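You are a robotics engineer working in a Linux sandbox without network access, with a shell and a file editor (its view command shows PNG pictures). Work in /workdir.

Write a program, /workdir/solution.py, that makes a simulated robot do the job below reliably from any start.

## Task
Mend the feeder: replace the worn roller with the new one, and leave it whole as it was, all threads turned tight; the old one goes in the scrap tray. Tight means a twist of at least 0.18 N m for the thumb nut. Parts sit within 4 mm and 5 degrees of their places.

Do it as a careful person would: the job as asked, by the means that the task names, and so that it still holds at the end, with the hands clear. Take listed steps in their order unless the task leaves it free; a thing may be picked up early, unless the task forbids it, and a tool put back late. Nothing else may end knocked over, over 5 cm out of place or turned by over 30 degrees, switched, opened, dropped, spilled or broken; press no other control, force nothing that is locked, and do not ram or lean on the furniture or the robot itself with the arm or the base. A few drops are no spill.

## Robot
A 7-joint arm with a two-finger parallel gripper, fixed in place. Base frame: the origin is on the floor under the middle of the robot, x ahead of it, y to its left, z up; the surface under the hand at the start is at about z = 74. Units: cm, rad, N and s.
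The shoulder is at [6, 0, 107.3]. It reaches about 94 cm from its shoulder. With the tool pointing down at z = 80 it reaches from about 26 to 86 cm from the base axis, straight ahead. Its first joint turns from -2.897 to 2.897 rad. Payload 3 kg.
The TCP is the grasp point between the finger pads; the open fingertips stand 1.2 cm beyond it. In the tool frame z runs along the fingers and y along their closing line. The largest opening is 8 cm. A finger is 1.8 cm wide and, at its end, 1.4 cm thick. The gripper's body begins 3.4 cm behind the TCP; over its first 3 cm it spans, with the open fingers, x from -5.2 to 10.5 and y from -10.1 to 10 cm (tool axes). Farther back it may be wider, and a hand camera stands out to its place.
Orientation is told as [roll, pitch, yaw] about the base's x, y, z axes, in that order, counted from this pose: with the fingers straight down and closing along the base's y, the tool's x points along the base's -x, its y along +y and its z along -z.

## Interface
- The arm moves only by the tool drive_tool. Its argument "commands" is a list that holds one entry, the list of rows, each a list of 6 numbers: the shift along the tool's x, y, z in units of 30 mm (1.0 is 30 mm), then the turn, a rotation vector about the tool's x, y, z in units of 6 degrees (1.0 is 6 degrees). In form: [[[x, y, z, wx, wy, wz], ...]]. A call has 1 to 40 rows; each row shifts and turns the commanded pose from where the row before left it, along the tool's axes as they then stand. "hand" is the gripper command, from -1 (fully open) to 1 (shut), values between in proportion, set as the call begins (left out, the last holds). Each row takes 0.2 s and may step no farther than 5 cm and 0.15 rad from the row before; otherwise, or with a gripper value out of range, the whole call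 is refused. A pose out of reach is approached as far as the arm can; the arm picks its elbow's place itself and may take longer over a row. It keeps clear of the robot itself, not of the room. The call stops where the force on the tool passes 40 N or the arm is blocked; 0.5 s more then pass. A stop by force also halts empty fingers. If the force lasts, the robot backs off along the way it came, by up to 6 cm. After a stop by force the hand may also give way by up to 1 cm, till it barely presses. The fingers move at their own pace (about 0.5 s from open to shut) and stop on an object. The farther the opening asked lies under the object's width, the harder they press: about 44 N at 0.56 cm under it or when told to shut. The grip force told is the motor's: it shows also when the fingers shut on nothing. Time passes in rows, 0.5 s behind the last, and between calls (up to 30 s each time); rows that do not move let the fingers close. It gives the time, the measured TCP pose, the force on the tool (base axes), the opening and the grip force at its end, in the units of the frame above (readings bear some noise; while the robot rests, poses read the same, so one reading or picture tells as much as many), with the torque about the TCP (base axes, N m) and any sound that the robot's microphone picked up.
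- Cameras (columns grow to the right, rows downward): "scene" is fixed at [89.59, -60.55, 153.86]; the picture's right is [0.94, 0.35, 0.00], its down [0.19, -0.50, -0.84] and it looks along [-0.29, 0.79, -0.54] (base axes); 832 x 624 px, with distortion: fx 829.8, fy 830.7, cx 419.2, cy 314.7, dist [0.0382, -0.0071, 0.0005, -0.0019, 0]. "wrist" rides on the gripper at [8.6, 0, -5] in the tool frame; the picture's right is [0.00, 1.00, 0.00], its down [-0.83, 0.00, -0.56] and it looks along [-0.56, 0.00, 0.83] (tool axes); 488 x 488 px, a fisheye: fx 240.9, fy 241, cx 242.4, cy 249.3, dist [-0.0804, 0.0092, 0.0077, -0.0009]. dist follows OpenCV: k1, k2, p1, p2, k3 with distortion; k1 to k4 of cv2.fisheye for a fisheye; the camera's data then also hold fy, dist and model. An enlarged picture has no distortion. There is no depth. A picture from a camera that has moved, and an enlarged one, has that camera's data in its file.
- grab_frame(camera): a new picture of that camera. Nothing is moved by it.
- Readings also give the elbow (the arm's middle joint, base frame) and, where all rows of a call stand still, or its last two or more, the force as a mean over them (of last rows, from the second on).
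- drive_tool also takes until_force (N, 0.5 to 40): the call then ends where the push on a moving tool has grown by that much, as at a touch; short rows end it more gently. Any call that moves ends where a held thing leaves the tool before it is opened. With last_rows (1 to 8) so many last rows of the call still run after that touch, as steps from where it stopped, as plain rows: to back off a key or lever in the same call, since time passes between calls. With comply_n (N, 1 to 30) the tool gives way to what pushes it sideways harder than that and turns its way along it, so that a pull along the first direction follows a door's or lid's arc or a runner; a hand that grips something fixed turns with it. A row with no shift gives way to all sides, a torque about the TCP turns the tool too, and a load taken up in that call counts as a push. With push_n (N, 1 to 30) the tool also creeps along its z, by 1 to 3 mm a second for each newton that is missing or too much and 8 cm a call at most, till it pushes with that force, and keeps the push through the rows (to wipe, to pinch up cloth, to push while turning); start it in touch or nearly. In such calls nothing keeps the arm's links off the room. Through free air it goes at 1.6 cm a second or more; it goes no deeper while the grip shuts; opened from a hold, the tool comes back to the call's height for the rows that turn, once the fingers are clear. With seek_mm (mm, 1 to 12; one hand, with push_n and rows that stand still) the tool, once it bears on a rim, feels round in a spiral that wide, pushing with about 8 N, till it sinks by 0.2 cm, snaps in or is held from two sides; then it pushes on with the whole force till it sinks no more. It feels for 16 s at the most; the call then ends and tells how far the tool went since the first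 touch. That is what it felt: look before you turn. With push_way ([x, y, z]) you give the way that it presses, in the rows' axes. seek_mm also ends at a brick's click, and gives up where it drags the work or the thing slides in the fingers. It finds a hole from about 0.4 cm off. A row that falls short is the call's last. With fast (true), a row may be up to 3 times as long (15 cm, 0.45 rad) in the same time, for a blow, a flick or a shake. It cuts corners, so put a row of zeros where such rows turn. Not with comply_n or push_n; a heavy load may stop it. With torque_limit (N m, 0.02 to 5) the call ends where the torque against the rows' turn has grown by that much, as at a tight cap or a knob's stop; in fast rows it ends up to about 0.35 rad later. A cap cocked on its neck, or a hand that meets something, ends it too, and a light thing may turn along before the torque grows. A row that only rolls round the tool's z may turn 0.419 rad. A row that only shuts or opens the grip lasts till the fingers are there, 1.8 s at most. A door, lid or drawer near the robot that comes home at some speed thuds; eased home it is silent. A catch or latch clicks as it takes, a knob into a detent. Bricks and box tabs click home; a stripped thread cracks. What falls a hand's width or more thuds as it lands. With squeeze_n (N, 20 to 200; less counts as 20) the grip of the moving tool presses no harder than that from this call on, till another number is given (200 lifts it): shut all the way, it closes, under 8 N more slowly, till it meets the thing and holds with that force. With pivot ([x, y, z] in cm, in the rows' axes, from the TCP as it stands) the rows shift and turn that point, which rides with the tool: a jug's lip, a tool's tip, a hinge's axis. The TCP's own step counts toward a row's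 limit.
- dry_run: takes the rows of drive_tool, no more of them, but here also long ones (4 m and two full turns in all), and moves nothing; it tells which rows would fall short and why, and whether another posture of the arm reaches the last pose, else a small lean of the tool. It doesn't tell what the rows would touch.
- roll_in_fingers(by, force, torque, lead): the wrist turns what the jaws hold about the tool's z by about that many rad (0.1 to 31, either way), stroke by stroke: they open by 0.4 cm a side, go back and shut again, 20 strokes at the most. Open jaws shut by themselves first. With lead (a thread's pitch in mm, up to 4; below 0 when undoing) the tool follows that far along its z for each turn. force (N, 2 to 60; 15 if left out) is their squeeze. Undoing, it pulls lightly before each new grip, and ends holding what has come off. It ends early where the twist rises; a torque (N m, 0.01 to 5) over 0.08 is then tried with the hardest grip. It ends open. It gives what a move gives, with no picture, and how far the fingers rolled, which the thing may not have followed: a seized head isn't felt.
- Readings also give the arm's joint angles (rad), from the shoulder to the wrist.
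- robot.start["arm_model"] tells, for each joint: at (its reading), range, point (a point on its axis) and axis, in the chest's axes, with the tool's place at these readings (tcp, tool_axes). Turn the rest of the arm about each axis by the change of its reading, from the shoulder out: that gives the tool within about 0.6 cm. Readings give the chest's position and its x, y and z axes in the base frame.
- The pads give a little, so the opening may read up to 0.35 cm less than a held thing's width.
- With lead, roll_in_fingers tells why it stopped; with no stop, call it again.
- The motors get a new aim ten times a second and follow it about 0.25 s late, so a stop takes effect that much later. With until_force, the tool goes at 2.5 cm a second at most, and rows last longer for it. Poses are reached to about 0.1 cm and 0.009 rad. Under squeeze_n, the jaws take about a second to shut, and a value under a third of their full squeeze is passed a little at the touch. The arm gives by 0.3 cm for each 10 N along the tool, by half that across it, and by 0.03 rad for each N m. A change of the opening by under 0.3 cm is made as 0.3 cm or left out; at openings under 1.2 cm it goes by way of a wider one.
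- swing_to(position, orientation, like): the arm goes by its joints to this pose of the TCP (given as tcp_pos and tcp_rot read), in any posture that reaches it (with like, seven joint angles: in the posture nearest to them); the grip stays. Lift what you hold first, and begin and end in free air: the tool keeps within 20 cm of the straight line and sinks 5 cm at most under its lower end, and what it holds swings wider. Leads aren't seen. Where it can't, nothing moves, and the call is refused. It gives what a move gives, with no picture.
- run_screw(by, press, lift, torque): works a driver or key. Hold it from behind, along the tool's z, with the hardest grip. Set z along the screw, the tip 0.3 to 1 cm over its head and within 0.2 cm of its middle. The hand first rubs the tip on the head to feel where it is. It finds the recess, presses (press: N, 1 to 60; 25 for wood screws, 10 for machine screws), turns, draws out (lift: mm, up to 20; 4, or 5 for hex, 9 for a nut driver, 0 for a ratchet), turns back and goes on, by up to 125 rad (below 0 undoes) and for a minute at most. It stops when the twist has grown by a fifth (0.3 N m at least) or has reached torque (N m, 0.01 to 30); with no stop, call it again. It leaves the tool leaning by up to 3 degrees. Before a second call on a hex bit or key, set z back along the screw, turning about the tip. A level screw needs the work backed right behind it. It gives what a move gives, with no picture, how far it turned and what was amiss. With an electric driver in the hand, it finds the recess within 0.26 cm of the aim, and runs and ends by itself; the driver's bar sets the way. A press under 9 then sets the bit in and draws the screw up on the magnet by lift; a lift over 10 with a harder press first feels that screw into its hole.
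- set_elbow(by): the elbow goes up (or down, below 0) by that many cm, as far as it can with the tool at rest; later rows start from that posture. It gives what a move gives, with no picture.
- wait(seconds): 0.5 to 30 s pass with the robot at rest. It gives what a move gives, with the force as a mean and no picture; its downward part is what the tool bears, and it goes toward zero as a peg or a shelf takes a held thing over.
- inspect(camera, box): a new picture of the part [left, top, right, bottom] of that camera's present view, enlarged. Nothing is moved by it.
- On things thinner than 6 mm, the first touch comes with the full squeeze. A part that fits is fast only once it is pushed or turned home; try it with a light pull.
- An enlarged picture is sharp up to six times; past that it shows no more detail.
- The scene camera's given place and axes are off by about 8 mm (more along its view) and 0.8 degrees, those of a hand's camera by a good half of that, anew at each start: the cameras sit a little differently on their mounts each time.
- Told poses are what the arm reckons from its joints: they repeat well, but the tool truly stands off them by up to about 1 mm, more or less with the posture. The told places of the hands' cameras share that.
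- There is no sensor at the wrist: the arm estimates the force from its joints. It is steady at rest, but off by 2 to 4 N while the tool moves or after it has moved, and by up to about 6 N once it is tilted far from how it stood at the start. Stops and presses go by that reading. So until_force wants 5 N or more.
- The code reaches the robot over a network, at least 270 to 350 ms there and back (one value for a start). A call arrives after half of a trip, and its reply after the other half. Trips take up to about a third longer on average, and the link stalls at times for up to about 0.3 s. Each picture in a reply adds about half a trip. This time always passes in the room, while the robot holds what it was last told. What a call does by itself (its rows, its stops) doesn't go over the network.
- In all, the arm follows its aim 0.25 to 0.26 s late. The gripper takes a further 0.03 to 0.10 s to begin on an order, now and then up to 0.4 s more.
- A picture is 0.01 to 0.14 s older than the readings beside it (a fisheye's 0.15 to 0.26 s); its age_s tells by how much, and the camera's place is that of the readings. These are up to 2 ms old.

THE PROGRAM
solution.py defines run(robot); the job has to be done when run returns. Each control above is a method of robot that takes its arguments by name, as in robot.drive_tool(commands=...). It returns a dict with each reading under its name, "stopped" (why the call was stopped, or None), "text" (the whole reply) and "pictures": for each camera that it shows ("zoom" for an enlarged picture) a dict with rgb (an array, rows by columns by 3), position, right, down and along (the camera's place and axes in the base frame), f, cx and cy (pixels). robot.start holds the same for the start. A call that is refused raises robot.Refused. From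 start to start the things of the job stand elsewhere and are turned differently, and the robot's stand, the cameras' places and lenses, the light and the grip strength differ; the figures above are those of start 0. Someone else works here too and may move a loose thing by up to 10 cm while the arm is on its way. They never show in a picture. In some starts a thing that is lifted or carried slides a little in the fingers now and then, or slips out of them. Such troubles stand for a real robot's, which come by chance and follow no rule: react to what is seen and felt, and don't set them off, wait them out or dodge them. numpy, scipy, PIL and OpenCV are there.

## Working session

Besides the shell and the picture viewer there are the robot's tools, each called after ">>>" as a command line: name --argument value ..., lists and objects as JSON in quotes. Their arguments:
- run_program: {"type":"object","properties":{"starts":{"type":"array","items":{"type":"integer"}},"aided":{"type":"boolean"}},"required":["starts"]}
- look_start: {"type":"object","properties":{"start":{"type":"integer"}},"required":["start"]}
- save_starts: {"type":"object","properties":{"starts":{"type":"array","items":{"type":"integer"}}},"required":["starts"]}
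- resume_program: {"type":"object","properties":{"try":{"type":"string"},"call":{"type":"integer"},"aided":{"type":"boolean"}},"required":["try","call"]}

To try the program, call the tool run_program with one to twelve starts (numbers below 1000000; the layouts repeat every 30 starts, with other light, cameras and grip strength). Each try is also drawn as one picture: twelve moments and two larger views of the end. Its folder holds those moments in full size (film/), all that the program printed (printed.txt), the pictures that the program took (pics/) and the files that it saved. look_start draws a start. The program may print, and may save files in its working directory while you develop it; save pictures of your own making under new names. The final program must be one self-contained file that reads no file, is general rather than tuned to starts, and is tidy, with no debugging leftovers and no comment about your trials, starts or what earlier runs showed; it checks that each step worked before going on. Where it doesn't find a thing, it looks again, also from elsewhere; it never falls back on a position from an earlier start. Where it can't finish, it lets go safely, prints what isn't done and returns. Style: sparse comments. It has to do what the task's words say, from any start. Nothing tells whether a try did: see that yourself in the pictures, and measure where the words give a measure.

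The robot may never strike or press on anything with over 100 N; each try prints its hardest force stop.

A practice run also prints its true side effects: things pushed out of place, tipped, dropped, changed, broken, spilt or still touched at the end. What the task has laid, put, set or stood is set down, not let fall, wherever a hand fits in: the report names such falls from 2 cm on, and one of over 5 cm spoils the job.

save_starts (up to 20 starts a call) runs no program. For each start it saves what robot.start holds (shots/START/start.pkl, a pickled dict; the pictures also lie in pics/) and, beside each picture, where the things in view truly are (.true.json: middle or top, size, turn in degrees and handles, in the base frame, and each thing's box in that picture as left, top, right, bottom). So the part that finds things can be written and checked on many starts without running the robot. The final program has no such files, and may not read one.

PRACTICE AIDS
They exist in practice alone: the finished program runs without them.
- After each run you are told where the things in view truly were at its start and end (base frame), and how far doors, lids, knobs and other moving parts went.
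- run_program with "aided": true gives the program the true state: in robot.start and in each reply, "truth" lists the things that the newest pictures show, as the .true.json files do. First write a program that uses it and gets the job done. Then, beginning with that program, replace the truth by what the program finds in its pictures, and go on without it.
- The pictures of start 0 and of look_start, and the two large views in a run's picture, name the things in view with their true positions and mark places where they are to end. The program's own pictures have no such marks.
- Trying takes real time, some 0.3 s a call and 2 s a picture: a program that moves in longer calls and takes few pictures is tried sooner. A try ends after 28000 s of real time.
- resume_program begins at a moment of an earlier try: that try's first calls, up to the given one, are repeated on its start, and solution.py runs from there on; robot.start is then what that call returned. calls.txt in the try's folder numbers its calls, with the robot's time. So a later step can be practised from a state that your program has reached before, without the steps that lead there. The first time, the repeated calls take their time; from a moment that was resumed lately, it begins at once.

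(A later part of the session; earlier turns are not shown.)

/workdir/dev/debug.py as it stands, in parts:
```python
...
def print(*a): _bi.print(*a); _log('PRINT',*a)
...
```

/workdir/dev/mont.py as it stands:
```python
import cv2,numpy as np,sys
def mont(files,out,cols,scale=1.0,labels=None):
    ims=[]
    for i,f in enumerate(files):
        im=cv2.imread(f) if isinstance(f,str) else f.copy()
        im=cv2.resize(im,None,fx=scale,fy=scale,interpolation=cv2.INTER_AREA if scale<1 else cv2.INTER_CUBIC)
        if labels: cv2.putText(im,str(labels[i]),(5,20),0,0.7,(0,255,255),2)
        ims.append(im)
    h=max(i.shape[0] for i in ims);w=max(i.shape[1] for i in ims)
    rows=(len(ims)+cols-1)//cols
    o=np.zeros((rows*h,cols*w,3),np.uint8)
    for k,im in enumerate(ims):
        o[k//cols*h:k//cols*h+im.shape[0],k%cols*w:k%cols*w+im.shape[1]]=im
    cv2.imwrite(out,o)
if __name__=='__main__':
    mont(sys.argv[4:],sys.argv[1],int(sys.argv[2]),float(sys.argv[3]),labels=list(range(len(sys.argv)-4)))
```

```bash
cd /workdir; for s in 11 0 1 2 3 4 5 6 8 9; do echo "== $s"; grep -E "roll_.*lead': -|^feel nut" runs/019_start$s/log.txt | sed -e "s/{'by.*1.0}//" | cut -c1-220 | head -14; done
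```

```text
== 11
  #19 t109.9 roll_   -> [8.69 0.02 9.94] lean 1 w 0.26 F[-2.0, 1.0, 0.3] Mz -0.03 w4.75 g0.1  ['fingers rolled: -12.566']
  #21 t175.5 roll_   -> [ 8.66  0.02 10.23] lean 0 w 0.26 F[-1.6, 0.4, 0.9] Mz 0.11 w4.75 g0.0  ['fingers rolled: -12.566']
  #23 t241.8 roll_   -> [ 8.64  0.05 10.54] lean 0 w 0.26 F[-1.6, 0.3, 0.9] Mz 0.14 w4.75 g0.1  ['fingers rolled: -12.566']
  #25 t308.7 roll_   -> [ 8.55  0.14 11.24] lean 0 w 0.22 F[-0.9, 0.5, 0.8] Mz -0.13 w4.79 g0.1  ['fingers rolled: -12.566']
  #27 t377.6 roll_   -> [ 8.66  0.04 11.4 ] lean 0 w 0.17 F[-2.0, -0.3, 0.4] Mz -0.01 w4.79 g0.0  ['fingers rolled: -12.566']
  #29 t446.9 roll_   -> [ 8.66  0.02 11.48] lean 1 w 0.13 F[-1.2, -0.5, -0.3] Mz -0.07 w4.79 g0.0  ['fingers rolled: -12.566']
  #31 t516.8 roll_   -> [ 8.52  0.19 11.28] lean 0 w 0.12 F[-1.4, 0.9, -0.1] Mz 0.0 w4.82 g0.0  ['fingers rolled: -12.566']
  #38 t552.1 roll_   -> [ 8.68  0.07 10.39] lean 0 w 3.05 F[-2.7, -1.2, -1.4] Mz -0.06 w3.13 g29.5 it has come off its thread and is still held ['fingers rolled: -5.934']
feel nut share 0.12 best 0.79 of 19 tool-in-thing [ 0.11  0.09 -0.05] z[-0. -0. -1.] at [ 8.8   0.07 15.47] x[-0.42  0.91  0.  ] z[ 0. -0.  1.]
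== 0
  #19 t108.5 roll_   -> [ 8.71 -0.    9.95] lean 0 w 0.25 F[-0.7, -0.8, -0.7] Mz -0.13 w4.76 g0.0  ['fingers rolled: -12.566']
  #21 t174.4 roll_   -> [ 8.69  0.03 10.23] lean 1 w 0.25 F[0.2, -0.3, -2.3] Mz -0.1 w4.76 g0.1  ['fingers rolled: -12.566']
  #23 t240.8 roll_   -> [ 8.72 -0.05 10.43] lean 1 w 0.26 F[0.1, 0.2, -1.1] Mz 0.04 w4.76 g0.1  ['fingers rolled: -12.566']
  #25 t250.4 roll_   -> [ 8.78 -0.04 11.  ] lean 0 w 2.88 F[0.4, 1.4, -0.8] Mz -0.13 w3.06 g43.7 it has come off its thread and is still held ['fingers rolled: -2.618']
feel nut share 0.83 best 0.83 of 1 tool-in-thing [0.08 0.08 0.48] z[ 0.01 -0.   -1.  ] at [ 8.85 -0.11 15.51] x[-0.28  0.96 -0.01] z[-0.    0.01  1.  ]
feel nut share 0.86 best 0.86 of 1 tool-in-thing [ 0.07 -0.08  0.5 ] z[ 0.01 -0.   -1.  ] at [  6.25 -12.95   5.78] x[ 0.51 -0.86 -0.01] z[ 0.   -0.01  1.  ]
feel nut share 0.88 best 0.88 of 1 tool-in-thing [ 0.14 -0.1   0.49] z[ 0.01 -0.   -1.  ] at [  6.13 -12.93   5.94] x[ 0.5  -0.86 -0.01] z[ 0.01 -0.01  1.  ]
feel nut share 0.79 best 0.79 of 1 tool-in-thing [ 0.11 -0.09  0.48] z[ 0. -0. -1.] at [ 8.8  -0.01 11.89] x[ 0.5  -0.86  0.01] z[-0.    0.01  1.  ]
feel nut share 0.8 best 0.8 of 1 tool-in-thing [ 0.13 -0.1   0.48] z[ 0.01 -0.   -1.  ] at [8.79 0.05 9.94] x[ 0.5  -0.86 -0.  ] z[ 0. -0.  1.]
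== 1
  #19 t107.2 roll_   -> [ 8.64 -0.    9.79] lean 1 w 0.11 F[-0.6, 0.6, 1.4] Mz 0.07 w4.76 g0.0  ['fingers rolled: -12.566']
  #21 t172.5 roll_   -> [ 8.7  -0.05 10.34] lean 1 w 0.11 F[-1.2, -1.5, 0.5] Mz 0.02 w4.76 g0.0  ['fingers rolled: -12.566']
  #23 t237.2 roll_   -> [ 8.71 -0.04 10.45] lean 1 w 0.11 F[-0.3, 0.0, 0.7] Mz 0.16 w4.76 g0.0  ['fingers rolled: -12.566']
  #25 t247.0 roll_   -> [ 8.71 -0.08 11.04] lean 0 w 2.91 F[-1.7, -1.5, -0.7] Mz 0.07 w3.06 g30.2 it has come off its thread and is still held ['fingers rolled: -2.793']
feel nut share 0.94 best 0.94 of 1 tool-in-thing [0.11 0.13 0.53] z[ 0.01 -0.   -1.  ] at [ 8.87 -0.14 15.47] x[-0.43  0.9  -0.01] z[-0.01  0.01  1.  ]
feel nut share 0.88 best 0.88 of 1 tool-in-thing [ 0.08 -0.26  0.51] z[ 0.02 -0.   -1.  ] at [ 18.32 -14.8    5.87] x[ 0.51 -0.86 -0.  ] z[0. 0. 1.]
feel nut share 0.88 best 0.88 of 1 tool-in-thing [ 0.08 -0.1   0.49] z[ 0.01 -0.   -1.  ] at [ 18.07 -14.94   6.06] x[ 0.51 -0.86 -0.  ] z[ 0. -0.  1.]
feel nut share 0.87 best 0.87 of 1 tool-in-thing [ 0.08 -0.12  0.55] z[ 0.01 -0.   -1.  ] at [ 8.84  0.07 11.95] x[ 0.71 -0.71 -0.  ] z[ 0. -0.  1.]
feel nut share 0.86 best 0.86 of 1 tool-in-thing [ 0.04 -0.11  0.5 ] z[ 0.01 -0.   -1.  ] at [8.76 0.03 9.96] x[ 0.71 -0.71 -0.  ] z[ 0.   -0.01  1.  ]
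== 2
  #19 t107.1 roll_   -> [8.91 0.06 9.97] lean 0 w 0.18 F[-0.3, -0.2, 1.6] Mz -0.03 w4.77 g0.0  ['fingers rolled: -12.566']
  #21 t172.0 roll_   -> [ 8.82  0.13 10.26] lean 0 w 0.17 F[0.3, 0.7, 0.9] Mz -0.06 w4.77 g0.0  ['fingers rolled: -12.566']
  #23 t237.3 roll_   -> [ 8.82  0.12 10.39] lean 1 w 0.17 F[1.0, 0.0, 1.3] Mz 0.0 w4.77 g0.0  ['fingers rolled: -12.566']
  #25 t261.2 roll_   -> [ 8.84  0.05 11.02] lean 1 w 2.97 F[2.0, 1.2, -0.7] Mz -0.04 w3.07 g30.9 it has come off its thread and is still held ['fingers rolled: -5.934']
feel nut share 0.67 best 0.67 of 1 tool-in-thing [ 0.04 -0.09  0.55] z[ 0.  0. -1.] at [ 8.71 -0.03 15.47] x[-0.42  0.91 -0.  ] z[-0.01 -0.    1.  ]
feel nut share 0.8 best 0.8 of 1 tool-in-thing [-0.03  0.08  0.54] z[ 0.01  0.   -1.  ] at [  8.93 -13.16   5.88] x[ 0.51 -0.86 -0.01] z[ 0.   -0.01  1.  ]
feel nut share 0.83 best 0.83 of 1 tool-in-thing [-0.03  0.1   0.59] z[ 0.01 -0.   -1.  ] at [  7.47 -19.4    5.98] x[ 0.49 -0.87 -0.01] z[ 0.   -0.01  1.  ]
feel nut share 0.76 best 0.76 of 1 tool-in-thing [-0.07  0.1   0.59] z[ 0. -0. -1.] at [ 8.81 -0.02 11.92] x[ 0.5  -0.87  0.01] z[-0.    0.01  1.  ]
feel nut share 0.75 best 0.75 of 1 tool-in-thing [-0.04  0.1   0.57] z[ 0.01 -0.   -1.  ] at [8.78 0.02 9.96] x[ 0.5  -0.86 -0.  ] z[ 0. -0.  1.]
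== 3
  #19 t106.5 roll_   -> [ 8.88  0.13 10.07] lean 1 w 0.27 F[0.2, -0.6, -0.3] Mz -0.09 w4.75 g0.0  ['fingers rolled: -12.566']
  #21 t171.5 roll_   -> [ 8.87  0.11 10.26] lean 1 w 0.28 F[-1.2, -2.1, 0.6] Mz -0.17 w4.77 g0.2  ['fingers rolled: -12.566']
  #23 t237.6 roll_   -> [ 8.9   0.06 10.55] lean 0 w 0.28 F[0.8, -0.8, 0.6] Mz -0.1 w4.75 g0.1  ['fingers rolled: -12.566']
  #25 t247.3 roll_   -> [ 8.87  0.02 10.95] lean 0 w 2.90 F[-1.0, -0.7, -1.5] Mz -0.13 w3.08 g36.2 it has come off its thread and is still held ['fingers rolled: -2.618']
feel nut share 0.78 best 0.78 of 1 tool-in-thing [ 0.12 -0.08  0.54] z[ 0. -0. -1.] at [ 8.87 -0.07 15.41] x[-0.28  0.96 -0.01] z[-0.    0.01  1.  ]
feel nut share 0.97 best 0.97 of 1 tool-in-thing [-0.07  0.06  0.94] z[ 0. -0. -1.] at [ 14.92 -11.23   5.58] x[ 0.27 -0.96  0.  ] z[0. 0. 1.]
feel nut share 0.94 best 0.94 of 1 tool-in-thing [0.09 0.1  0.48] z[ 0.01  0.   -1.  ] at [ 14.87 -11.08   6.03] x[ 0.48 -0.88 -0.01] z[ 0.   -0.01  1.  ]
feel nut share 0.79 best 0.79 of 1 tool-in-thing [0.01 0.07 0.45] z[ 0.01  0.   -1.  ] at [ 8.82 -0.07 11.92] x[ 0.5  -0.87  0.  ] z[-0.  0.  1.]
feel nut share 0.88 best 0.88 of 1 tool-in-thing [0.04 0.11 0.51] z[ 0.01  0.   -1.  ] at [8.83 0.02 9.92] x[ 0.5  -0.87 -0.  ] z[-0. -0.  1.]
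== 4
  #19 t106.5 roll_   -> [8.79 0.13 9.95] lean 1 w 0.17 F[0.5, -0.8, 0.8] Mz 0.06 w4.77 g0.1  ['fingers rolled: -12.566']
  #21 t171.8 roll_   -> [ 8.75  0.17 10.28] lean 0 w 0.18 F[1.9, 1.2, 0.2] Mz -0.04 w4.77 g0.1  ['fingers rolled: -12.566']
  #23 t237.9 roll_   -> [ 8.81  0.09 10.48] lean 1 w 0.18 F[-0.2, -0.1, 2.4] Mz 0.06 w4.77 g0.2  ['fingers rolled: -12.566']
  #25 t247.3 roll_   -> [ 8.78  0.16 11.02] lean 0 w 2.80 F[1.0, -0.2, -1.5] Mz -0.09 w3.06 g32.4 it has come off its thread and is still held ['fingers rolled: -2.618']
feel nut share 0.85 best 0.85 of 1 tool-in-thing [0.29 0.03 0.55] z[ 0. -0. -1.] at [ 8.89 -0.12 15.41] x[-0.27  0.96 -0.  ] z[0. 0. 1.]
feel nut share 0.79 best 0.79 of 1 tool-in-thing [-0.    0.04  0.56] z[ 0. -0. -1.] at [  9.21 -13.27   5.8 ] x[ 0.5  -0.86 -0.01] z[ 0.   -0.01  1.  ]
feel nut share 0.83 best 0.83 of 1 tool-in-thing [-0.06 -0.01  0.52] z[ 0.01 -0.   -1.  ] at [  9.04 -13.02   5.99] x[ 0.54 -0.84 -0.  ] z[ 0. -0.  1.]
feel nut share 0.79 best 0.79 of 1 tool-in-thing [-0.03  0.04  0.56] z[ 0. -0. -1.] at [ 8.68  0.02 11.85] x[ 0.5  -0.86 -0.  ] z[-0. -0.  1.]
feel nut share 0.81 best 0.81 of 1 tool-in-thing [0.01 0.02 0.56] z[ 0.01 -0.   -1.  ] at [8.8  0.07 9.95] x[ 0.5  -0.87 -0.01] z[-0.   -0.01  1.  ]
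== 5
  #19 t107.9 roll_   -> [ 8.77 -0.05 10.  ] lean 1 w 0.18 F[0.1, 0.8, -1.4] Mz 0.02 w4.75 g0.1  ['fingers rolled: -12.566']
  #21 t172.7 roll_   -> [ 8.86 -0.17 10.3 ] lean 0 w 0.20 F[0.1, 0.1, -1.2] Mz -0.07 w4.75 g0.0  ['fingers rolled: -12.566']
  #23 t238.4 roll_   -> [ 8.74 -0.07 10.46] lean 1 w 0.20 F[-1.0, 1.3, -0.6] Mz -0.02 w4.75 g0.1  ['fingers rolled: -12.566']
  #25 t273.1 roll_   -> [ 8.89 -0.12 11.12] lean 0 w 2.82 F[0.3, 1.7, -2.8] Mz 0.12 w3.07 g39.9 it has come off its thread and is still held ['fingers rolled: -5.76']
feel nut share 0.92 best 0.92 of 1 tool-in-thing [-0.1   0.02  0.56] z[ 0.01 -0.   -1.  ] at [ 8.85 -0.01 15.52] x[-0.29  0.96  0.  ] z[0. 0. 1.]
feel nut share 0.94 best 0.94 of 1 tool-in-thing [ 0.07 -0.02  0.48] z[ 0.01  0.   -1.  ] at [ 11.91 -17.67   5.85] x[ 0.51 -0.86 -0.01] z[ 0.   -0.01  1.  ]
feel nut share 0.82 best 0.82 of 1 tool-in-thing [-0.1  -0.1   0.51] z[ 0.01  0.   -1.  ] at [ 8.92  0.06 11.93] x[ 1. -0.  0.] z[-0. -0.  1.]
feel nut share 0.9 best 0.9 of 1 tool-in-thing [-0.02 -0.1   0.54] z[ 0.02  0.   -1.  ] at [8.75 0.   9.95] x[ 0.97 -0.26 -0.01] z[ 0.01 -0.    1.  ]
== 6
  #19 t108.4 roll_   -> [8.79 0.07 9.99] lean 1 w 0.19 F[-1.7, -1.2, -3.3] Mz -0.01 w4.76 g0.1  ['fingers rolled: -12.566']
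  #21 t173.3 roll_   -> [ 8.8   0.06 10.32] lean 0 w 0.21 F[-1.8, -1.0, -1.7] Mz 0.01 w4.76 g0.0  ['fingers rolled: -12.566']
  #23 t238.7 roll_   -> [ 8.7   0.14 10.6 ] lean 1 w 0.22 F[-0.6, -0.2, -2.7] Mz 0.09 w4.76 g0.1  ['fingers rolled: -12.566']
  #25 t262.7 roll_   -> [ 8.73  0.07 11.13] lean 0 w 3.02 F[0.0, 0.1, -3.2] Mz 0.18 w3.06 g36.7 it has come off its thread and is still held ['fingers rolled: -5.934']
feel nut share 0.83 best 0.83 of 1 tool-in-thing [0.12 0.01 0.53] z[ 0.01  0.   -1.  ] at [ 8.79 -0.07 15.52] x[-0.45  0.89 -0.01] z[-0.01  0.01  1.  ]
feel nut share 0.84 best 0.84 of 1 tool-in-thing [-0.11 -0.02  0.53] z[ 0.01 -0.   -1.  ] at [  6.18 -13.21   5.93] x[ 0.51 -0.86  0.  ] z[0. 0. 1.]
feel nut share 0.82 best 0.82 of 1 tool-in-thing [0.08 0.   0.56] z[ 0.02 -0.   -1.  ] at [  5.96 -13.03   5.97] x[ 0.47 -0.88 -0.02] z[ 0.01 -0.01  1.  ]
feel nut share 0.83 best 0.83 of 1 tool-in-thing [ 0.09 -0.01  0.59] z[ 0.02 -0.   -1.  ] at [ 8.87 -0.04 11.91] x[ 0.5  -0.86 -0.  ] z[ 0. -0.  1.]
feel nut share 0.85 best 0.85 of 1 tool-in-thing [0.06 0.   0.56] z[ 0.02 -0.   -1.  ] at [8.79 0.05 9.94] x[ 0.5  -0.87 -0.01] z[ 0.   -0.01  1.  ]
== 8
  #20 t109.8 roll_   -> [8.71 0.01 9.98] lean 1 w 0.11 F[0.6, 1.0, -0.2] Mz 0.01 w4.75 g0.1  ['fingers rolled: -12.566']
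  #22 t174.8 roll_   -> [ 8.74 -0.03 10.16] lean 1 w 0.11 F[-0.2, 0.4, -0.5] Mz 0.04 w4.75 g0.0  ['fingers rolled: -12.566']
  #24 t239.8 roll_   -> [ 8.7   0.01 10.47] lean 1 w 0.12 F[1.2, 0.5, -0.9] Mz 0.05 w4.75 g0.1  ['fingers rolled: -12.566']
  #26 t308.2 roll_   -> [ 8.71 -0.03 11.07] lean 0 w 0.11 F[1.0, -0.1, -0.3] Mz 0.02 w4.75 g0.1  ['fingers rolled: -12.566']
  #28 t374.2 roll_   -> [ 8.8  -0.09 11.12] lean 1 w 0.12 F[0.2, 0.0, 0.0] Mz 0.01 w4.82 g0.0  ['fingers rolled: -12.566']
  #30 t408.1 roll_   -> [ 8.81 -0.09 11.26] lean 0 w 2.92 F[1.0, 0.2, -1.0] Mz 0.02 w3.06 g29.4 it has come off its thread and is still held ['fingers rolled: -6.283']
feel nut share 0.97 best 0.97 of 1 tool-in-thing [0.11 0.11 0.87] z[ 0.02 -0.   -1.  ] at [ 8.91 -0.14 15.39] x[-0.43  0.9  -0.01] z[-0.01  0.01  1.  ]
feel nut share 0.93 best 0.93 of 1 tool-in-thing [-0.05 -0.07  0.84] z[ 0.02 -0.   -1.  ] at [  0.21 -13.04   5.96] x[ 0.71 -0.71 -0.01] z[ 0.01 -0.    1.  ]
feel nut share 0.91 best 0.91 of 1 tool-in-thing [ 0.02 -0.11  0.59] z[ 0.02 -0.   -1.  ] at [  0.15 -12.96   5.91] x[ 0.69 -0.72 -0.01] z[ 0.01 -0.01  1.  ]
feel nut share 0.8 best 0.8 of 1 tool-in-thing [-0.   -0.09  0.58] z[ 0.02 -0.   -1.  ] at [ 8.8  -0.08 11.9 ] x[ 0.71 -0.71 -0.  ] z[ 0. -0.  1.]
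feel nut share 0.85 best 0.85 of 1 tool-in-thing [ 0.01 -0.04  0.61] z[ 0.02 -0.   -1.  ] at [8.77 0.03 9.9 ] x[ 0.71 -0.71 -0.01] z[ 0.01 -0.    1.  ]
== 9
  #19 t106.0 roll_   -> [8.71 0.11 9.92] lean 1 w 0.06 F[0.2, 2.4, 0.6] Mz -0.16 w4.78 g0.1  ['fingers rolled: -12.566']
  #21 t170.1 roll_   -> [ 8.68  0.12 10.21] lean 1 w 0.06 F[-0.4, 1.9, 1.7] Mz -0.06 w4.78 g0.0  ['fingers rolled: -12.566']
  #23 t234.8 roll_   -> [ 8.68  0.15 10.48] lean 0 w 0.06 F[-1.0, 1.6, -0.5] Mz -0.2 w4.78 g0.0  ['fingers rolled: -12.566']
  #25 t284.2 roll_   -> [ 8.71  0.09 11.37] lean 0 w 3.04 F[-0.3, 1.6, 1.3] Mz -0.13 w3.15 g29.3 it has come off its thread and is still held ['fingers rolled: -9.25']
feel nut share 0.92 best 0.92 of 1 tool-in-thing [ 0.27 -0.02  0.89] z[ 0. -0. -1.] at [ 8.8  -0.15 15.41] x[-0.59  0.81 -0.  ] z[-0.  0.  1.]
feel nut share 0.92 best 0.92 of 1 tool-in-thing [ 0.01 -0.04  0.95] z[ 0.01 -0.   -1.  ] at [  9.2  -13.18   5.77] x[ 0.71 -0.7  -0.01] z[ 0.01 -0.01  1.  ]
feel nut share 0.89 best 0.89 of 1 tool-in-thing [ 0.07 -0.04  0.59] z[ 0.01 -0.   -1.  ] at [  9.08 -13.05   5.94] x[ 0.55 -0.84 -0.01] z[ 0.01 -0.01  1.  ]
feel nut share 0.88 best 0.88 of 1 tool-in-thing [ 0.03 -0.03  0.57] z[ 0.01 -0.   -1.  ] at [ 8.77  0.   11.94] x[ 0.71 -0.7   0.01] z[-0.  0.  1.]
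feel nut share 0.87 best 0.87 of 1 tool-in-thing [ 0.03 -0.    0.58] z[ 0.01 -0.   -1.  ] at [8.79 0.05 9.94] x[ 0.71 -0.71  0.  ] z[-0.  0.  1.]
```

```bash
cd /workdir; sed -n '/^take_off nut/,$p' runs/019_start7/log.txt | sed -e "s/{'by.*1.0}//" | cut -c1-220 | head -150
```

```text
take_off nut
unscrew
  #16 t40.2 drive 4 {'hand': -0.19999999999999996} -> [ 8.88  0.05 12.96] lean 0 w -0.02 F[-1.4, -2.0, -0.2] Mz 0.1 w4.81 g0.2  []
  #17 t41.3 drive 1 {} -> [ 8.74  0.01 12.98] lean 0 w -0.02 F[-0.8, -1.3, 1.1] Mz 0.07 w4.81 g0.0  []
  #18 t43.9 drive 9 {'until_force': 8.0} -> [8.79 0.03 9.65] lean 0 w -0.02 F[-1.8, -0.4, 2.0] Mz 0.24 w4.81 g0.1  []
  #19 t106.9 roll_   -> [8.9  0.03 9.95] lean 0 w -0.01 F[0.6, -2.0, 0.0] Mz -0.07 w4.77 g0.1  ['fingers rolled: -12.566']
  #20 t108.0 drive 1 {} -> [ 8.77 -0.01  9.95] lean 0 w -0.01 F[1.1, -0.7, 0.9] Mz -0.06 w4.77 g0.1  []
  #21 t173.6 roll_   -> [ 8.87  0.05 10.28] lean 0 w -0.01 F[1.0, -0.4, 0.2] Mz 0.18 w4.77 g0.1  ['fingers rolled: -12.566']
  #22 t174.6 drive 1 {} -> [ 8.78 -0.02 10.15] lean 0 w -0.01 F[0.6, 0.3, 0.4] Mz 0.2 w4.77 g0.1  []
  #23 t238.2 roll_   -> [ 8.93 -0.02 10.43] lean 1 w 0.01 F[-0.8, -0.6, 1.6] Mz 0.2 w4.77 g0.0  ['fingers rolled: -12.566']
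  #24 t239.2 drive 1 {} -> [ 8.79  0.03 10.41] lean 0 w 0.01 F[-0.5, -1.1, 0.4] Mz 0.15 w4.77 g0.1  []
  #25 t248.2 roll_   -> [ 8.86 -0.02 10.93] lean 0 w 2.98 F[0.4, -0.3, -1.5] Mz -0.03 w3.07 g31.3 it has come off its thread and is still held ['fingers rolled: -2.967']
lift nut
  #26 t249.9 drive 11 {'until_force': 18} -> [ 8.87 -0.04 13.42] lean 0 w 2.98 F[-1.0, -0.6, -0.8] Mz 0.02 w0.0 g23.4 stopped in row 6: the held thing left the tool; the commanded pose is now the measured one []
PRINT Trying to take the thumb nut off: the nut slipped out of the fingers.
take_off nut
find nut
  #27 pic wrist
is_seated nut False share 0.83 [ 8.86 -0.08  9.87] x[ 1.   -0.    0.01] z[-0.01  0.    1.  ] truth None
    resemblance nut 0.86 lastshare 0.56 at [16.62 -7.35  1.56] x[-0. -0. -1.] z[-1.    0.05  0.  ]
    resemblance nut 0.87 lastshare 0.39 at [13.14 -9.66  1.56] x[-0. -0. -1.] z[-0.35  0.94  0.  ]
    resemblance nut 0.82 lastshare 0.37 at [ 13.5  -10.46   0.9 ] x[ 0.71  0.7  -0.  ] z[-0. -0. -1.]
spot nut True [16.62 -7.35  1.56] x[-0. -0. -1.] z[-1.    0.05  0.  ]
take_off bar
pick bar
plan bar cost 0.0 at [0.  0.  1.9] x [1. 0. 0.] open 4.2 tool [-0.   0.   9.5] lean 0 w 0.65 0.0s
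  #28 t256.4 drive 20 {} -> [ 0.01 -0.03 14.5 ] lean 0 w 0.66 F[0.3, -0.9, 1.1] Mz 0.03 w0.0 g24.1  []
  #29 t258.3 drive 4 {'hand': -0.050000000000000044} -> [ 0.   -0.02 14.51] lean 0 w 0.65 F[0.5, -1.2, 1.3] Mz 0.01 w4.22 g0.1  []
  #30 t259.9 drive 4 {'hand': -0.050000000000000044} -> [ 0.   -0.02 14.51] lean 0 w 0.65 F[0.4, -1.1, 1.3] Mz 0.03 w4.22 g0.1  []
  #31 t260.9 drive 1 {} -> [ 0.   -0.02 14.51] lean 0 w 0.65 F[0.3, -1.1, 1.3] Mz 0.02 w4.22 g0.0  []
  #32 t264.4 drive 13 {'until_force': 8.0} -> [0.03 0.04 9.51] lean 0 w 0.65 F[-0.3, -0.6, 1.6] Mz 0.1 w4.22 g0.0  []
  #33 t266.4 drive 4 {'hand': 1.0, 'squeeze_n': 200} -> [0.04 0.04 9.55] lean 0 w 0.65 F[-0.2, 0.1, 2.5] Mz 0.18 w1.78 g30.7  []
lift bar
  #34 t269.4 drive 11 {'until_force': 18} -> [-0.   -0.03 14.5 ] lean 0 w 0.65 F[-0.5, -1.9, -5.2] Mz 0.1 w1.78 g30.8  []
  #35 pic wrist
feel bar share 0.55 best 0.55 of 19 tool-in-thing [0.03 0.   1.99] z[ 0.03 -0.   -1.  ] at [-0.1  -0.03 12.51] x[ 1.    0.   -0.03] z[ 0.03 -0.    1.  ]
park
bring
  #36 t273.9 drive 9 {} -> [  6.04 -19.01  10.  ] lean 2 w 0.72 F[-0.9, -0.9, -2.2] Mz 0.1 w1.78 g30.8  []
  #37 t274.9 drive 1 {} -> [  5.95 -18.94   7.72] lean 2 w 0.71 F[0.6, -0.1, -3.0] Mz 0.06 w1.78 g31.0  []
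  #38 pic wrist
feel bar share 0.56 best 0.56 of 1 tool-in-thing [0.03 0.07 2.01] z[ 0.04 -0.   -1.  ] at [  5.92 -19.     5.71] x[ 1. -0. -0.] z[ 0. -0.  1.]
set_down
  #39 t276.9 drive 2 {} -> [  6.04 -18.93   4.71] lean 2 w 0.71 F[-1.4, -0.2, -2.1] Mz 0.11 w1.78 g31.5  []
  #40 t279.6 drive 10 {'until_force': 7} -> [  6.07 -18.94   2.65] lean 2 w 0.72 F[-0.9, -1.9, -1.4] Mz -0.16 w1.78 g30.9 stopped in row 9: the force on the tool changed by as much as was asked; the commanded pos []
  #41 t281.0 drive 4 {'until_force': 7} -> [  6.06 -18.93   2.65] lean 2 w 0.72 F[-0.3, -1.8, -1.4] Mz 0.11 w1.78 g30.7 stopped in row 3: the force on the tool changed by as much as was asked; the commanded pos []
let_go
  #42 t282.6 drive 4 {'hand': 0.375} -> [  6.06 -18.92   2.66] lean 2 w 0.72 F[-1.3, -2.0, 0.9] Mz 0.05 w2.48 g0.1  []
  #43 t285.7 drive 11 {'until_force': 12} -> [  5.88 -18.94   7.72] lean 2 w 0.71 F[-0.6, -1.3, -0.9] Mz -0.08 w2.48 g0.0  []
scrap
pick worn roller
plan worn roller cost 1.4 at [-0.06  0.    0.6 ] x [0.99 0.   0.1 ] open 4.7 tool [-0.06 -0.07  5.09] lean 9 w 0.65 1.4s
  #44 t288.9 drive 5 {} -> [-0.59 -0.69 10.03] lean 9 w 0.64 F[-0.7, -1.1, -0.7] Mz 0.0 w2.48 g0.0  []
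  #45 t290.8 drive 4 {'hand': -0.17500000000000004} -> [-0.65 -0.7  10.02] lean 9 w 0.64 F[-0.9, -1.8, -1.3] Mz 0.05 w4.7 g0.1  []
  #46 t292.4 drive 4 {'hand': -0.17500000000000004} -> [-0.65 -0.7  10.03] lean 9 w 0.64 F[-1.0, -1.6, -1.3] Mz 0.0 w4.7 g0.1  []
  #47 t293.4 drive 1 {} -> [-0.66 -0.74 10.03] lean 9 w 0.64 F[-1.8, -1.0, 0.1] Mz 0.0 w4.7 g0.1  []
  #48 t296.9 drive 13 {'until_force': 8.0} -> [-0.14 -0.09  5.06] lean 9 w 0.64 F[-0.5, -0.9, 1.4] Mz 0.07 w4.7 g0.2  []
  #49 t298.5 drive 4 {'hand': 1.0, 'squeeze_n': 200} -> [-0.1  -0.07  4.97] lean 9 w 0.64 F[0.0, -0.6, 0.3] Mz 0.1 w3.92 g31.1  []
lift worn roller
  #50 t301.3 drive 10 {'until_force': 18} -> [-0.07 -0.15  9.88] lean 9 w 0.64 F[0.3, 0.1, -2.7] Mz 0.19 w3.92 g30.8  []
  #51 pic wrist
feel worn roller share 0.39 best 0.41 of 19 tool-in-thing [0.02 0.02 0.55] z[ 0.12 -0.   -0.99] at [-0.1  -0.1   9.33] x[ 1.   -0.   -0.02] z[ 0.02 -0.12  0.99]
bring
  #52 t304.6 drive 3 {} -> [-0.06 -0.11 16.97] lean 9 w 0.64 F[-1.1, -1.0, -2.3] Mz 0.13 w3.92 g30.8  []
  #53 t307.5 drive 10 {} -> [23.59 -6.39 17.02] lean 7 w 0.59 F[-1.4, -0.3, -1.9] Mz 0.15 w3.92 g31.4  []
  #54 t309.1 drive 4 {} -> [23.73 -6.29  8.95] lean 7 w 0.60 F[-1.5, 0.4, 0.1] Mz 0.34 w3.92 g31.1  []
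  #55 pic wrist
feel worn roller share 0.37 best 0.37 of 19 tool-in-thing [-0.13  0.1   0.5 ] z[ 0.11  0.   -0.99] at [23.83 -6.44  8.45] x[ 0.93 -0.37  0.02] z[-0.02  0.    1.  ]
set_down
  #56 t312.2 drive 2 {} -> [23.59 -6.22  4.93] lean 7 w 0.59 F[-0.3, -1.4, -1.8] Mz 0.24 w3.92 g31.0  []
  #57 t314.9 drive 11 {'until_force': 7} -> [23.6  -6.21  2.92] lean 7 w 0.59 F[-1.1, -1.0, 0.7] Mz 0.11 w3.92 g31.2 stopped in row 10: the force on the tool changed by as much as was asked; the commanded po []
  #58 t316.4 drive 4 {'until_force': 7} -> [23.65 -6.18  2.9 ] lean 6 w 0.59 F[-0.5, -1.6, 1.6] Mz 0.14 w3.92 g31.0 stopped in row 3: the force on the tool changed by as much as was asked; the commanded pos []
let_go
  #59 t318.2 drive 4 {'hand': -0.17500000000000004} -> [23.64 -6.17  2.9 ] lean 6 w 0.59 F[-0.9, -1.1, 1.2] Mz 0.07 w4.74 g0.1  []
  #60 t321.2 drive 11 {'until_force': 12} -> [23.12 -6.02  7.81] lean 6 w 0.58 F[-1.0, -1.3, -0.9] Mz -0.04 w4.74 g0.1  []
refit new roller
insert new roller
pick new roller
plan new roller cost 0.6 at [-0.06  0.    0.6 ] x [0.99 0.   0.1 ] open 6.4 tool [-16.44 -12.96   2.59] lean 9 w -0.73 0.1s
  #61 t325.9 drive 18 {} -> [-17.15 -12.61   7.53] lean 9 w -0.74 F[0.2, -0.6, 0.3] Mz 0.34 w4.74 g0.0  []
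  #62 t327.7 drive 4 {'hand': -0.6000000000000001} -> [-17.21 -12.65   7.53] lean 9 w -0.74 F[-0.8, -0.4, 1.4] Mz 0.37 w6.44 g0.0  []
find new roller
  #63 pic wrist
is_seated new roller False share 0.18 [24.34 -6.64  8.11] x[ 0.91 -0.37  0.16] z[-0.15  0.06  0.99] truth None
    resemblance new roller 0.97 lastshare 0.82 at [-16.35 -12.94   2.  ] x[ 0.45 -0.89 -0.  ] z[0. 0. 1.]
spot new roller True [-16.35 -12.94   2.  ] x[ 0.45 -0.89 -0.  ] z[0. 0. 1.]
plan new roller cost 0.6 at [-0.06  0.    0.6 ] x [0.99 0.   0.1 ] open 6.4 tool [-16.44 -12.92   2.59] lean 9 w -0.72 0.1s
  #64 t330.0 drive 4 {'hand': -0.6000000000000001} -> [-17.21 -12.65   7.53] lean 9 w -0.74 F[-0.8, -0.4, 1.3] Mz 0.36 w6.44 g0.1  []
  #65 t331.1 drive 1 {} -> [-17.3 -12.7   7.5] lean 9 w -0.73 F[-0.1, -0.1, 1.3] Mz 0.18 w6.44 g0.0  []
  #66 t334.5 drive 13 {'until_force': 8.0} -> [-16.51 -12.92   2.68] lean 9 w -0.72 F[-0.4, 0.1, 0.5] Mz 0.3 w6.44 g0.0  []
  #67 t336.3 drive 4 {'hand': 1.0, 'squeeze_n': 200} -> [-16.5  -12.92   2.68] lean 9 w -0.72 F[0.0, 0.2, 0.7] Mz 0.31 w3.92 g31.1  []
lift new roller
  #68 t339.4 drive 11 {'until_force': 18} -> [-16.51 -12.94   7.62] lean 9 w -0.72 F[-1.1, -0.2, -2.0] Mz 0.05 w3.92 g30.6  []
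  #69 pic wrist
feel new roller share 0.79 best 0.79 of 1 tool-in-thing [-0.04  0.08  0.7 ] z[ 0.11  0.   -0.99] at [-16.49 -12.97   6.91] x[ 0.45 -0.89 -0.  ] z[-0.11 -0.06  0.99]
bring
  #70 t341.5 drive 3 {} -> [-16.5  -13.01  13.52] lean 9 w -0.73 F[-0.8, 0.2, -2.4] Mz 0.0 w3.92 g31.5  []
  #71 t345.4 drive 15 {} -> [-0.09 -0.01 13.55] lean 9 w 0.64 F[-1.5, -0.3, -2.2] Mz 0.16 w3.92 g30.7  []
  #72 t346.4 drive 1 {} -> [-0.08  0.04 11.1 ] lean 9 w 0.65 F[-0.7, -0.9, -1.0] Mz 0.16 w3.92 g31.1  []
  #73 pic wrist
feel new roller share 0.77 best 0.77 of 1 tool-in-thing [0.03 0.09 0.7 ] z[ 0.1   0.   -0.99] at [-0.1   0.04 10.39] x[1.   0.   0.01] z[-0.01 -0.12  0.99]
  #74 t348.0 drive 1 {} -> [-0.01 -0.04  9.99] lean 10 w 0.65 F[-1.1, -1.1, -1.8] Mz 0.26 w3.92 g30.8  []
  #75 t349.1 drive 1 {} -> [ 0.02 -0.04 10.  ] lean 9 w 0.65 F[-1.6, -1.1, -1.9] Mz 0.25 w3.92 g30.5  []
  #76 t354.1 drive 21 {'until_force': 10} -> [ 0.17 -0.02  5.18] lean 9 w 0.65 F[-1.3, -2.4, 5.3] Mz 0.27 w3.92 g31.3  []
  #77 pic wrist
feel new roller share 0.8 best 0.8 of 1 tool-in-thing [-0.04 -0.01  0.67] z[ 0.11  0.   -0.99] at [0.21 0.07 4.52] x[ 1.  0. -0.] z[ 0.   -0.12  0.99]
let_go
  #78 t357.2 drive 4 {'hand': -0.17500000000000004} -> [ 0.17 -0.02  5.18] lean 9 w 0.65 F[-0.3, -1.1, 2.5] Mz 0.36 w4.74 g0.0  []
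  #79 t360.2 drive 11 {'until_force': 12} -> [-0.23 -0.62 10.07] lean 9 w 0.64 F[-0.1, 0.4, -1.6] Mz -0.05 w4.74 g0.0  []
  #80 pic wrist
is_seated new roller True share 0.84 [0.16 0.05 4.5 ] x[1.   0.   0.01] z[-0.01  0.    1.  ] truth None
refit bar
insert bar
pick bar
plan bar cost 0.0 at [0.  0.  1.9] x [1. 0. 0.] open 4.2 tool [  6.  -19.    2.6] lean 0 w 0.71 0.0s
  #81 t362.6 drive 5 {} -> [  6.11 -19.04   7.63] lean 0 w 0.72 F[1.0, 0.2, -0.5] Mz 0.07 w4.74 g0.2  []
  #82 t364.3 drive 4 {'hand': -0.050000000000000044} -> [  6.1  -18.99   7.64] lean 0 w 0.72 F[1.2, 0.2, -0.4] Mz 0.05 w4.22 g0.1  []
find bar
  #83 pic wrist
is_seated bar False share 0.84 [0.16 0.05 4.5 ] x[1.   0.   0.01] z[-0.01  0.    1.  ] truth None
    resemblance bar 0.77 lastshare 0.79 at [  6.   -18.96   0.7 ] x[ 1. -0.  0.] z[-0.  0.  1.]
spot bar True [  6.   -18.96   0.7 ] x[ 1. -0.  0.] z[-0.  0.  1.]
plan bar cost 0.0 at [0.  0.  1.9] x [1. 0. 0.] open 4.2 tool [  6.   -18.96   2.6 ] lean 0 w 0.71 0.0s
  #84 t366.5 drive 4 {'hand': -0.050000000000000044} -> [  6.1  -18.99   7.64] lean 0 w 0.72 F[1.3, 0.2, -0.4] Mz 0.05 w4.22 g0.1  []
  #85 t367.5 drive 1 {} -> [  5.97 -18.96   7.64] lean 0 w 0.72 F[1.0, -1.9, 0.0] Mz 0.1 w4.22 g0.1  []
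  #86 t371.0 drive 13 {'until_force': 8.0} -> [  6.   -18.98   2.52] lean 0 w 0.71 F[0.1, -1.6, 0.7] Mz 0.12 w4.22 g0.1  []
  #87 t372.8 drive 4 {'hand': 1.0, 'squeeze_n': 200} -> [  6.01 -18.97   2.55] lean 0 w 0.71 F[0.8, -1.4, 0.5] Mz 0.17 w3.15 g30.4  []
let_go
  #88 t374.6 drive 4 {'hand': -0.050000000000000044} -> [  6.01 -18.97   2.55] lean 0 w 0.71 F[0.6, -1.5, 0.4] Mz 0.15 w4.14 g0.0  []
  #89 t377.5 drive 10 {'until_force': 12} -> [  6.02 -18.94   7.5 ] lean 0 w 0.71 F[1.4, -1.4, -0.9] Mz 0.22 w4.14 g0.0  []
PRINT Trying to put the pressure bar back: the bar was missed.
refit bar
insert bar
pick bar
plan bar cost 0.0 at [0.  0.  1.9] x [1. 0. 0.] open 4.2 tool [  6.   -18.96   2.6 ] lean 0 w 0.71 0.0s
  #90 t378.6 drive 1 {} -> [  6.01 -18.93   7.61] lean 0 w 0.71 F[0.7, -1.0, -2.1] Mz 0.13 w4.14 g0.1  []
  #91 t380.2 drive 4 {'hand': -0.050000000000000044} -> [  6.01 -18.93   7.61] lean 0 w 0.71 F[0.8, -1.0, -2.2] Mz 0.13 w4.14 g0.0  []
find bar
  #92 pic wrist
is_seated bar False share 0.79 [  6.   -18.96   0.7 ] x[ 1. -0.  0.] z[-0.  0.  1.] truth None
    resemblance bar 0.79 lastshare 0.77 at [  6.02 -19.02   0.7 ] x[ 1. -0.  0.] z[-0.  0.  1.]
spot bar True [  6.02 -19.02   0.7 ] x[ 1. -0.  0.] z[-0.  0.  1.]
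plan bar cost 0.0 at [0.  0.  1.9] x [1. 0. 0.] open 4.2 tool [  6.02 -19.02   2.6 ] lean 0 w 0.71 0.0s
  #93 t382.4 drive 4 {'hand': -0.050000000000000044} -> [  6.   -18.92   7.61] lean 0 w 0.71 F[0.7, -0.9, -2.1] Mz 0.12 w4.14 g0.0  []
  #94 t383.5 drive 1 {} -> [  5.99 -18.93   7.61] lean 0 w 0.71 F[0.7, -1.0, -2.2] Mz 0.12 w4.14 g0.0  []
  #95 t384.5 drive 1 {} -> [  6.01 -19.09   7.61] lean 0 w 0.71 F[1.2, 0.1, -0.9] Mz -0.02 w4.14 g0.2  []
  #96 t387.9 drive 13 {'until_force': 8.0} -> [  6.   -19.04   2.67] lean 0 w 0.71 F[-0.7, -0.8, 1.1] Mz 0.31 w4.14 g0.2  []
  #97 t389.8 drive 4 {'hand': 1.0, 'squeeze_n': 200} -> [  6.   -19.06   2.68] lean 0 w 0.71 F[-2.0, -3.1, 9.3] Mz 0.62 w1.78 g30.8  []
lift bar
  #98 t392.8 drive 11 {'until_force': 18} -> [  5.98 -19.09   7.72] lean 0 w 0.71 F[0.6, -0.6, -3.9] Mz 0.06 w1.78 g31.0  []
```

```bash
cd /workdir; ls runs/019_start10 runs/019_start10/film; head -c 2500 runs/019_start10/calls.txt; cat dev/lib.py; cat dev/show.py
```

```text
runs/019_start10:
calls.txt
film
film.png
log.txt
pics
printed.txt
solution.py
v001.pkl
v003.pkl
v005.pkl
v007.pkl
v009.pkl
v011.pkl
v013.pkl
v015.pkl
v043.pkl

runs/019_start10/film:
00_0s.png
01_6s.png
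02_13s.png
03_31s.png
04_36s.png
05_111s.png
06_176s.png
07_309s.png
08_376s.png
09_510s.png
10_568s.png
11_645s.png
1 0.2 s grab_frame
2 5.6 s drive_tool
3 5.9 s grab_frame
4 9.6 s drive_tool
5 9.9 s grab_frame
6 13.2 s drive_tool
7 13.4 s grab_frame
8 19.4 s drive_tool
9 19.7 s grab_frame
10 23.5 s drive_tool
11 23.8 s grab_frame
12 30.8 s drive_tool
13 31.1 s grab_frame
14 36.5 s drive_tool
15 36.8 s grab_frame
16 43.1 s drive_tool
17 44.1 s drive_tool
18 45.1 s drive_tool
19 47.7 s drive_tool
20 110.8 s roll_in_fingers
21 111.8 s drive_tool
22 176.0 s roll_in_fingers
23 177.0 s drive_tool
24 241.9 s roll_in_fingers
25 242.9 s drive_tool
26 309.3 s roll_in_fingers
27 310.3 s drive_tool
28 375.9 s roll_in_fingers
29 377.0 s drive_tool
30 442.7 s roll_in_fingers
31 443.7 s drive_tool
32 510.0 s roll_in_fingers
33 511.0 s drive_tool
34 512.6 s drive_tool
35 515.6 s drive_tool
36 517.2 s drive_tool
37 518.4 s drive_tool
38 521.0 s drive_tool
39 567.7 s roll_in_fingers
40 568.7 s drive_tool
41 641.4 s roll_in_fingers
42 644.4 s drive_tool
43 644.6 s grab_frame
import glob,pickle,sys,os,re,time
for f in sorted(glob.glob('/workdir/src/*.py')): exec(compile(open(f).read(),f,'exec'))
sys.path.insert(0,'/workdir/dev')
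from mont import mont
CAM=np.eye(4); CAM[:3]=np.c_[[0,1,0],[-0.8269,0,-0.5622],[-0.5622,0,0.8269],[8.55,0,-5.0]]
def ldview(f,mount=None,width=8.0):
    r=pickle.load(open(f,'rb')); p=list(r['pictures'].values())[0]
    v=View(p,mount); v.truth={t['name']:t for t in r.get('truth',[]) if 'centre' in t}
    if 'wrist' in r['pictures']: v.cover=[(hand_parts(width),v.told@inv(CAM))]
    return v
def true_feeder(t):
    c=np.array(t['centre'][:2]); y=rad(t['yaw']); Rm=np.array([[np.cos(y),np.sin(y)],[-np.sin(y),np.cos(y)]])
    q=np.round(Rm@c*2)/2; c2=Rm.T@q
    assert norm(c2-c)<0.1,(c,c2)
    return on_bench(*c2,y)
def placed(parts,T):
    return [Part(carry(T,p.corners),p.colour,p.weight) for p in parts]
def draw(view,things,scale=3,crop=None,matches=False):
    im=cv2.resize(view.lens['rgb'][:,:,::-1],None,fx=scale,fy=scale,interpolation=cv2.INTER_CUBIC)
    for parts,T in things:
        eye=carry(inv(T),view.camera[:3,3])
        for p in parts:
            pts,_=p.outline(eye,2.0/view.lens['f'])
            if not len(pts): continue
            w=carry(T,pts); ok=~view.hidden(w,things,p)
            for x,y in view.project(w[ok]): cv2.circle(im,(int((x+.5)*scale*16-8),int((y+.5)*scale*16-8)),12,(255,0,255),-1,cv2.LINE_AA,4)
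    if crop is not None: im=im[int(crop[1]*scale):int(crop[3]*scale),int(crop[0]*scale):int(crop[2]*scale)]
    return im
def whole(): return WHOLE_FEEDER
np.set_printoptions(suppress=True,linewidth=200)
def ldv(run,n):
    d=pickle.load(open(glob.glob(f'/workdir/runs/{run}/v{n:03d}.pkl')[0],'rb')); p=list(d['pictures'].values())[0]
    v=View(p,d['mount'],[(hand_parts(round(d['width'],1)),d['pose'])]) if 'wrist' in d['pictures'] else View(p)
    v.d=d; v.places=d['places']; v.things=lambda *w:[(SOLIDS[k],T) for k,T in d['places'].items() if k not in w]
    return v
def show(items,cols=3,scale=1.3,over=True,out='/workdir/dev/m.png'):
    ims=[]
    for run,n in items:
        v=ldv(run,n); ims.append(draw(v,[(MODELS[k],T) for k,T in v.places.items()] if over else [],scale))
    mont(ims,out,cols,labels=[f'{r[-9:]} {n}' for r,n in items])
exec(open('/workdir/dev/lib.py').read())
a=sys.argv[1:]; over=True; scale=1.1; items=[]
for x in a:
    if x=='raw': over=False
    elif x.startswith('x'): scale=float(x[1:])
    elif '_' in x: run=x
    else: items.append((run,int(x)))
show(items,cols=max(1,min(len(items),int(1700/(488*scale)))),scale=scale,over=over)
```

```bash
cd /workdir; cat > solution.py <<'EOF'
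import numpy as np
def run(robot):
    def nut():
        r=robot.grab_frame(camera="wrist")
        return [t for t in r.get('truth',[]) if 'nut' in t['name']]
    print(robot.start['text'][:600]); print(nut())
    for k in range(8):
        r=robot.roll_in_fingers(by=-2.6,lead=-1.25,force=40,torque=1.0)
        print(k,r['time_s'],r['tcp_pos'],r['gripper_width'],r['stopped'],r.get('fingers rolled'),r['contact_force'])
        print(nut())
        if r['gripper_width']<3.5: break
    print(r['text'])
EOF
```

```text
(no output)
```

>>> resume_program --try "019_start10" --call 25 --aided true

```text
start 10: the program ran to its end; ended at 433 s after 17 calls; force stops 0; side effects: none; picture: runs/020_start10/film.png
truly, at the start (base frame, cm): new roller middle [88.0, 24.8, 76.0], turned -85.0 degrees; pressure bar middle [71.5, -5.0, 82.5], turned -90.0 degrees; thumb nut middle [71.5, -13.8, 83.2], turned -90.0 degrees; worn roller middle [71.5, -5.5, 78.5], turned -90.0 degrees; scrap tray top [76.0, -31.8, 74.4], turned -78.0 degrees
truly, at the end (base frame, cm): new roller middle [88.0, 24.8, 76.0], turned -85.0 degrees; pressure bar middle [71.5, -5.0, 82.5], turned -90.0 degrees; thumb nut middle [71.5, -13.8, 83.9], turned -87.0 degrees; worn roller middle [71.5, -5.5, 78.5], turned -90.0 degrees; scrap tray top [76.0, -31.8, 74.4], turned -78.0 degrees; scrap tray middle [76.0, -31.8, 75.7], turned -78.0 degrees; leaflet middle [97.3, -5.8, 87.3], turned -88.0 degrees; roller cradle middle [62.9, 11.4, 75.8], turned -100.0 degrees
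ntact_force: [-0.1, 0.5, -0.2]
moment: [-0.09, -0.23, 0.0]
gripper_width: 4.76
grasp_force: 0.0
joint angles: [-0.302, 0.66, 0.103, 1.726, -0.082, 0.763, -0.96]
elbow: [30.9, -6.92, 127.21]
joints allow a turn about the tool's z of: [3.491, -3.142]
chest position: [0.01, -0.02, 107.3]
chest axes: [[1.0, 0.0, 0.0], [0.0, 1.0, 0.0], [0.0, 0.0, 1.0]]
[{'name': 'thumb nut', 'centre': [71.5, -13.8, 83.9], 'size': [3.2, 3.2, 1.8], 'yaw': -90.0, 'tilt': 0, 'foot_top_z': [83.0, 84.8]}]
0 254.5 [71.65, -13.77, 84.52] 4.79 None -2.601 [0.3, 1.4, 1.0]
[{'name': 'thumb nut', 'centre': [71.5, -13.8, 83.9], 'size': [3.2, 3.2, 1.8], 'yaw': -87.0, 'tilt': 0, 'foot_top_z': [83.0, 84.8]}]
1 285.0 [71.46, -13.78, 84.63] 4.79 None -2.601 [-0.2, 0.8, -1.1]
[{'name': 'thumb nut', 'centre': [71.5, -13.8, 83.9], 'size': [3.2, 3.2, 1.8], 'yaw': -87.0, 'tilt': 0, 'foot_top_z': [83.0, 84.8]}]
2 304.4 [71.45, -13.81, 84.78] 4.83 None -2.601 [0.4, 0.6, -0.4]
[{'name': 'thumb nut', 'centre': [71.5, -13.8, 83.9], 'size': [3.2, 3.2, 1.8], 'yaw': -87.0, 'tilt': 0, 'foot_top_z': [83.0, 84.8]}]
3 334.2 [71.47, -13.79, 84.94] 4.83 None -2.601 [-1.1, 1.1, 0.2]
[{'name': 'thumb nut', 'centre': [71.5, -13.8, 83.9], 'size': [3.2, 3.2, 1.8], 'yaw': -87.0, 'tilt': 0, 'foot_top_z': [83.0, 84.8]}]
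4 354.0 [71.63, -13.78, 85.02] 4.83 None -2.601 [0.6, 0.4, -0.3]
[{'name': 'thumb nut', 'centre': [71.5, -13.8, 83.9], 'size': [3.2, 3.2, 1.8], 'yaw': -87.0, 'tilt': 0, 'foot_top_z': [83.0, 84.8]}]
5 384.1 [71.48, -13.78, 85.2] 4.83 None -2.601 [0.6, 1.7, -0.3]
[{'name': 'thumb nut', 'centre': [71.5, -13.8, 83.9], 'size': [3.2, 3.2, 1.8], 'yaw': -87.0, 'tilt': 0, 'foot_top_z': [83.0, 84.8]}]
6 403.5 [71.58, -13.79, 85.3] 4.83 None -2.601 [0.1, 0.6, -1.5]
[{'name': 'thumb nut', 'centre': [71.5, -13.8, 83.9], 'size': [3.2, 3.2, 1.8], 'yaw': -87.0, 'tilt': 0, 'foot_top_z': [83.0, 84.8]}]
7 432.5 [71.42, -13.74, 85.39] 4.83 None -2.601 [1.2, 2.5, -1.0]
[{'name': 'thumb nut', 'centre': [71.5, -13.8, 83.9], 'size': [3.2, 3.2, 1.8], 'yaw': -87.0, 'tilt': 0, 'foot_top_z': [83.0, 84.8]}]
time_s: 432.5
tcp_pos: [71.42, -13.74, 85.39]
tcp_rot: [0.0, 0.005, 2.623]
contact_force: [1.2, 2.5, -1.0]
mean force: [1.15, 2.61, -1.16]
moment: [-0.39, 0.08, -0.22]
gripper_width: 4.83
grasp_force: 0.1
joint angles: [-0.597, 0.688, 0.44, 1.73, -0.387, 0.806, -2.597]
elbow: [29.29, -11.61, 127.0]
chest position: [0.01, -0.02, 107.3]
chest axes: [[1.0, 0.0, 0.0], [0.0, 1.0, 0.0], [0.0, 0.0, 1.0]]
fingers rolled: -2.601
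strokes: 3
```

```bash
cd /workdir; cat > solution.py <<'EOF'
import numpy as np
def run(robot):
    def nut():
        r=robot.grab_frame(camera="wrist")
        return [(t['centre'],t['yaw'],t['tilt']) for t in r.get('truth',[]) if 'nut' in t['name']]
    def p(tag,r): print(tag,r['time_s'],r['tcp_pos'],r['tcp_rot'],r['gripper_width'],r['stopped'],r.get('fingers rolled'),r.get('strokes'),r['contact_force'],r['moment'])
    Z=[[0.0]*6]*4
    for k in range(3):
        p('roll',robot.roll_in_fingers(by=-1.0 if k else -2.3,lead=-1.25,force=40,torque=1.0)); print(nut())
    p('shut',robot.drive_tool(commands=[Z],hand=1.0,squeeze_n=200))
    for k in range(5):
        p('up',robot.drive_tool(commands=[[[0,0,-0.05,0,0,0]]*2],until_force=10)); print(nut())
EOF
```

```text
(no output)
```

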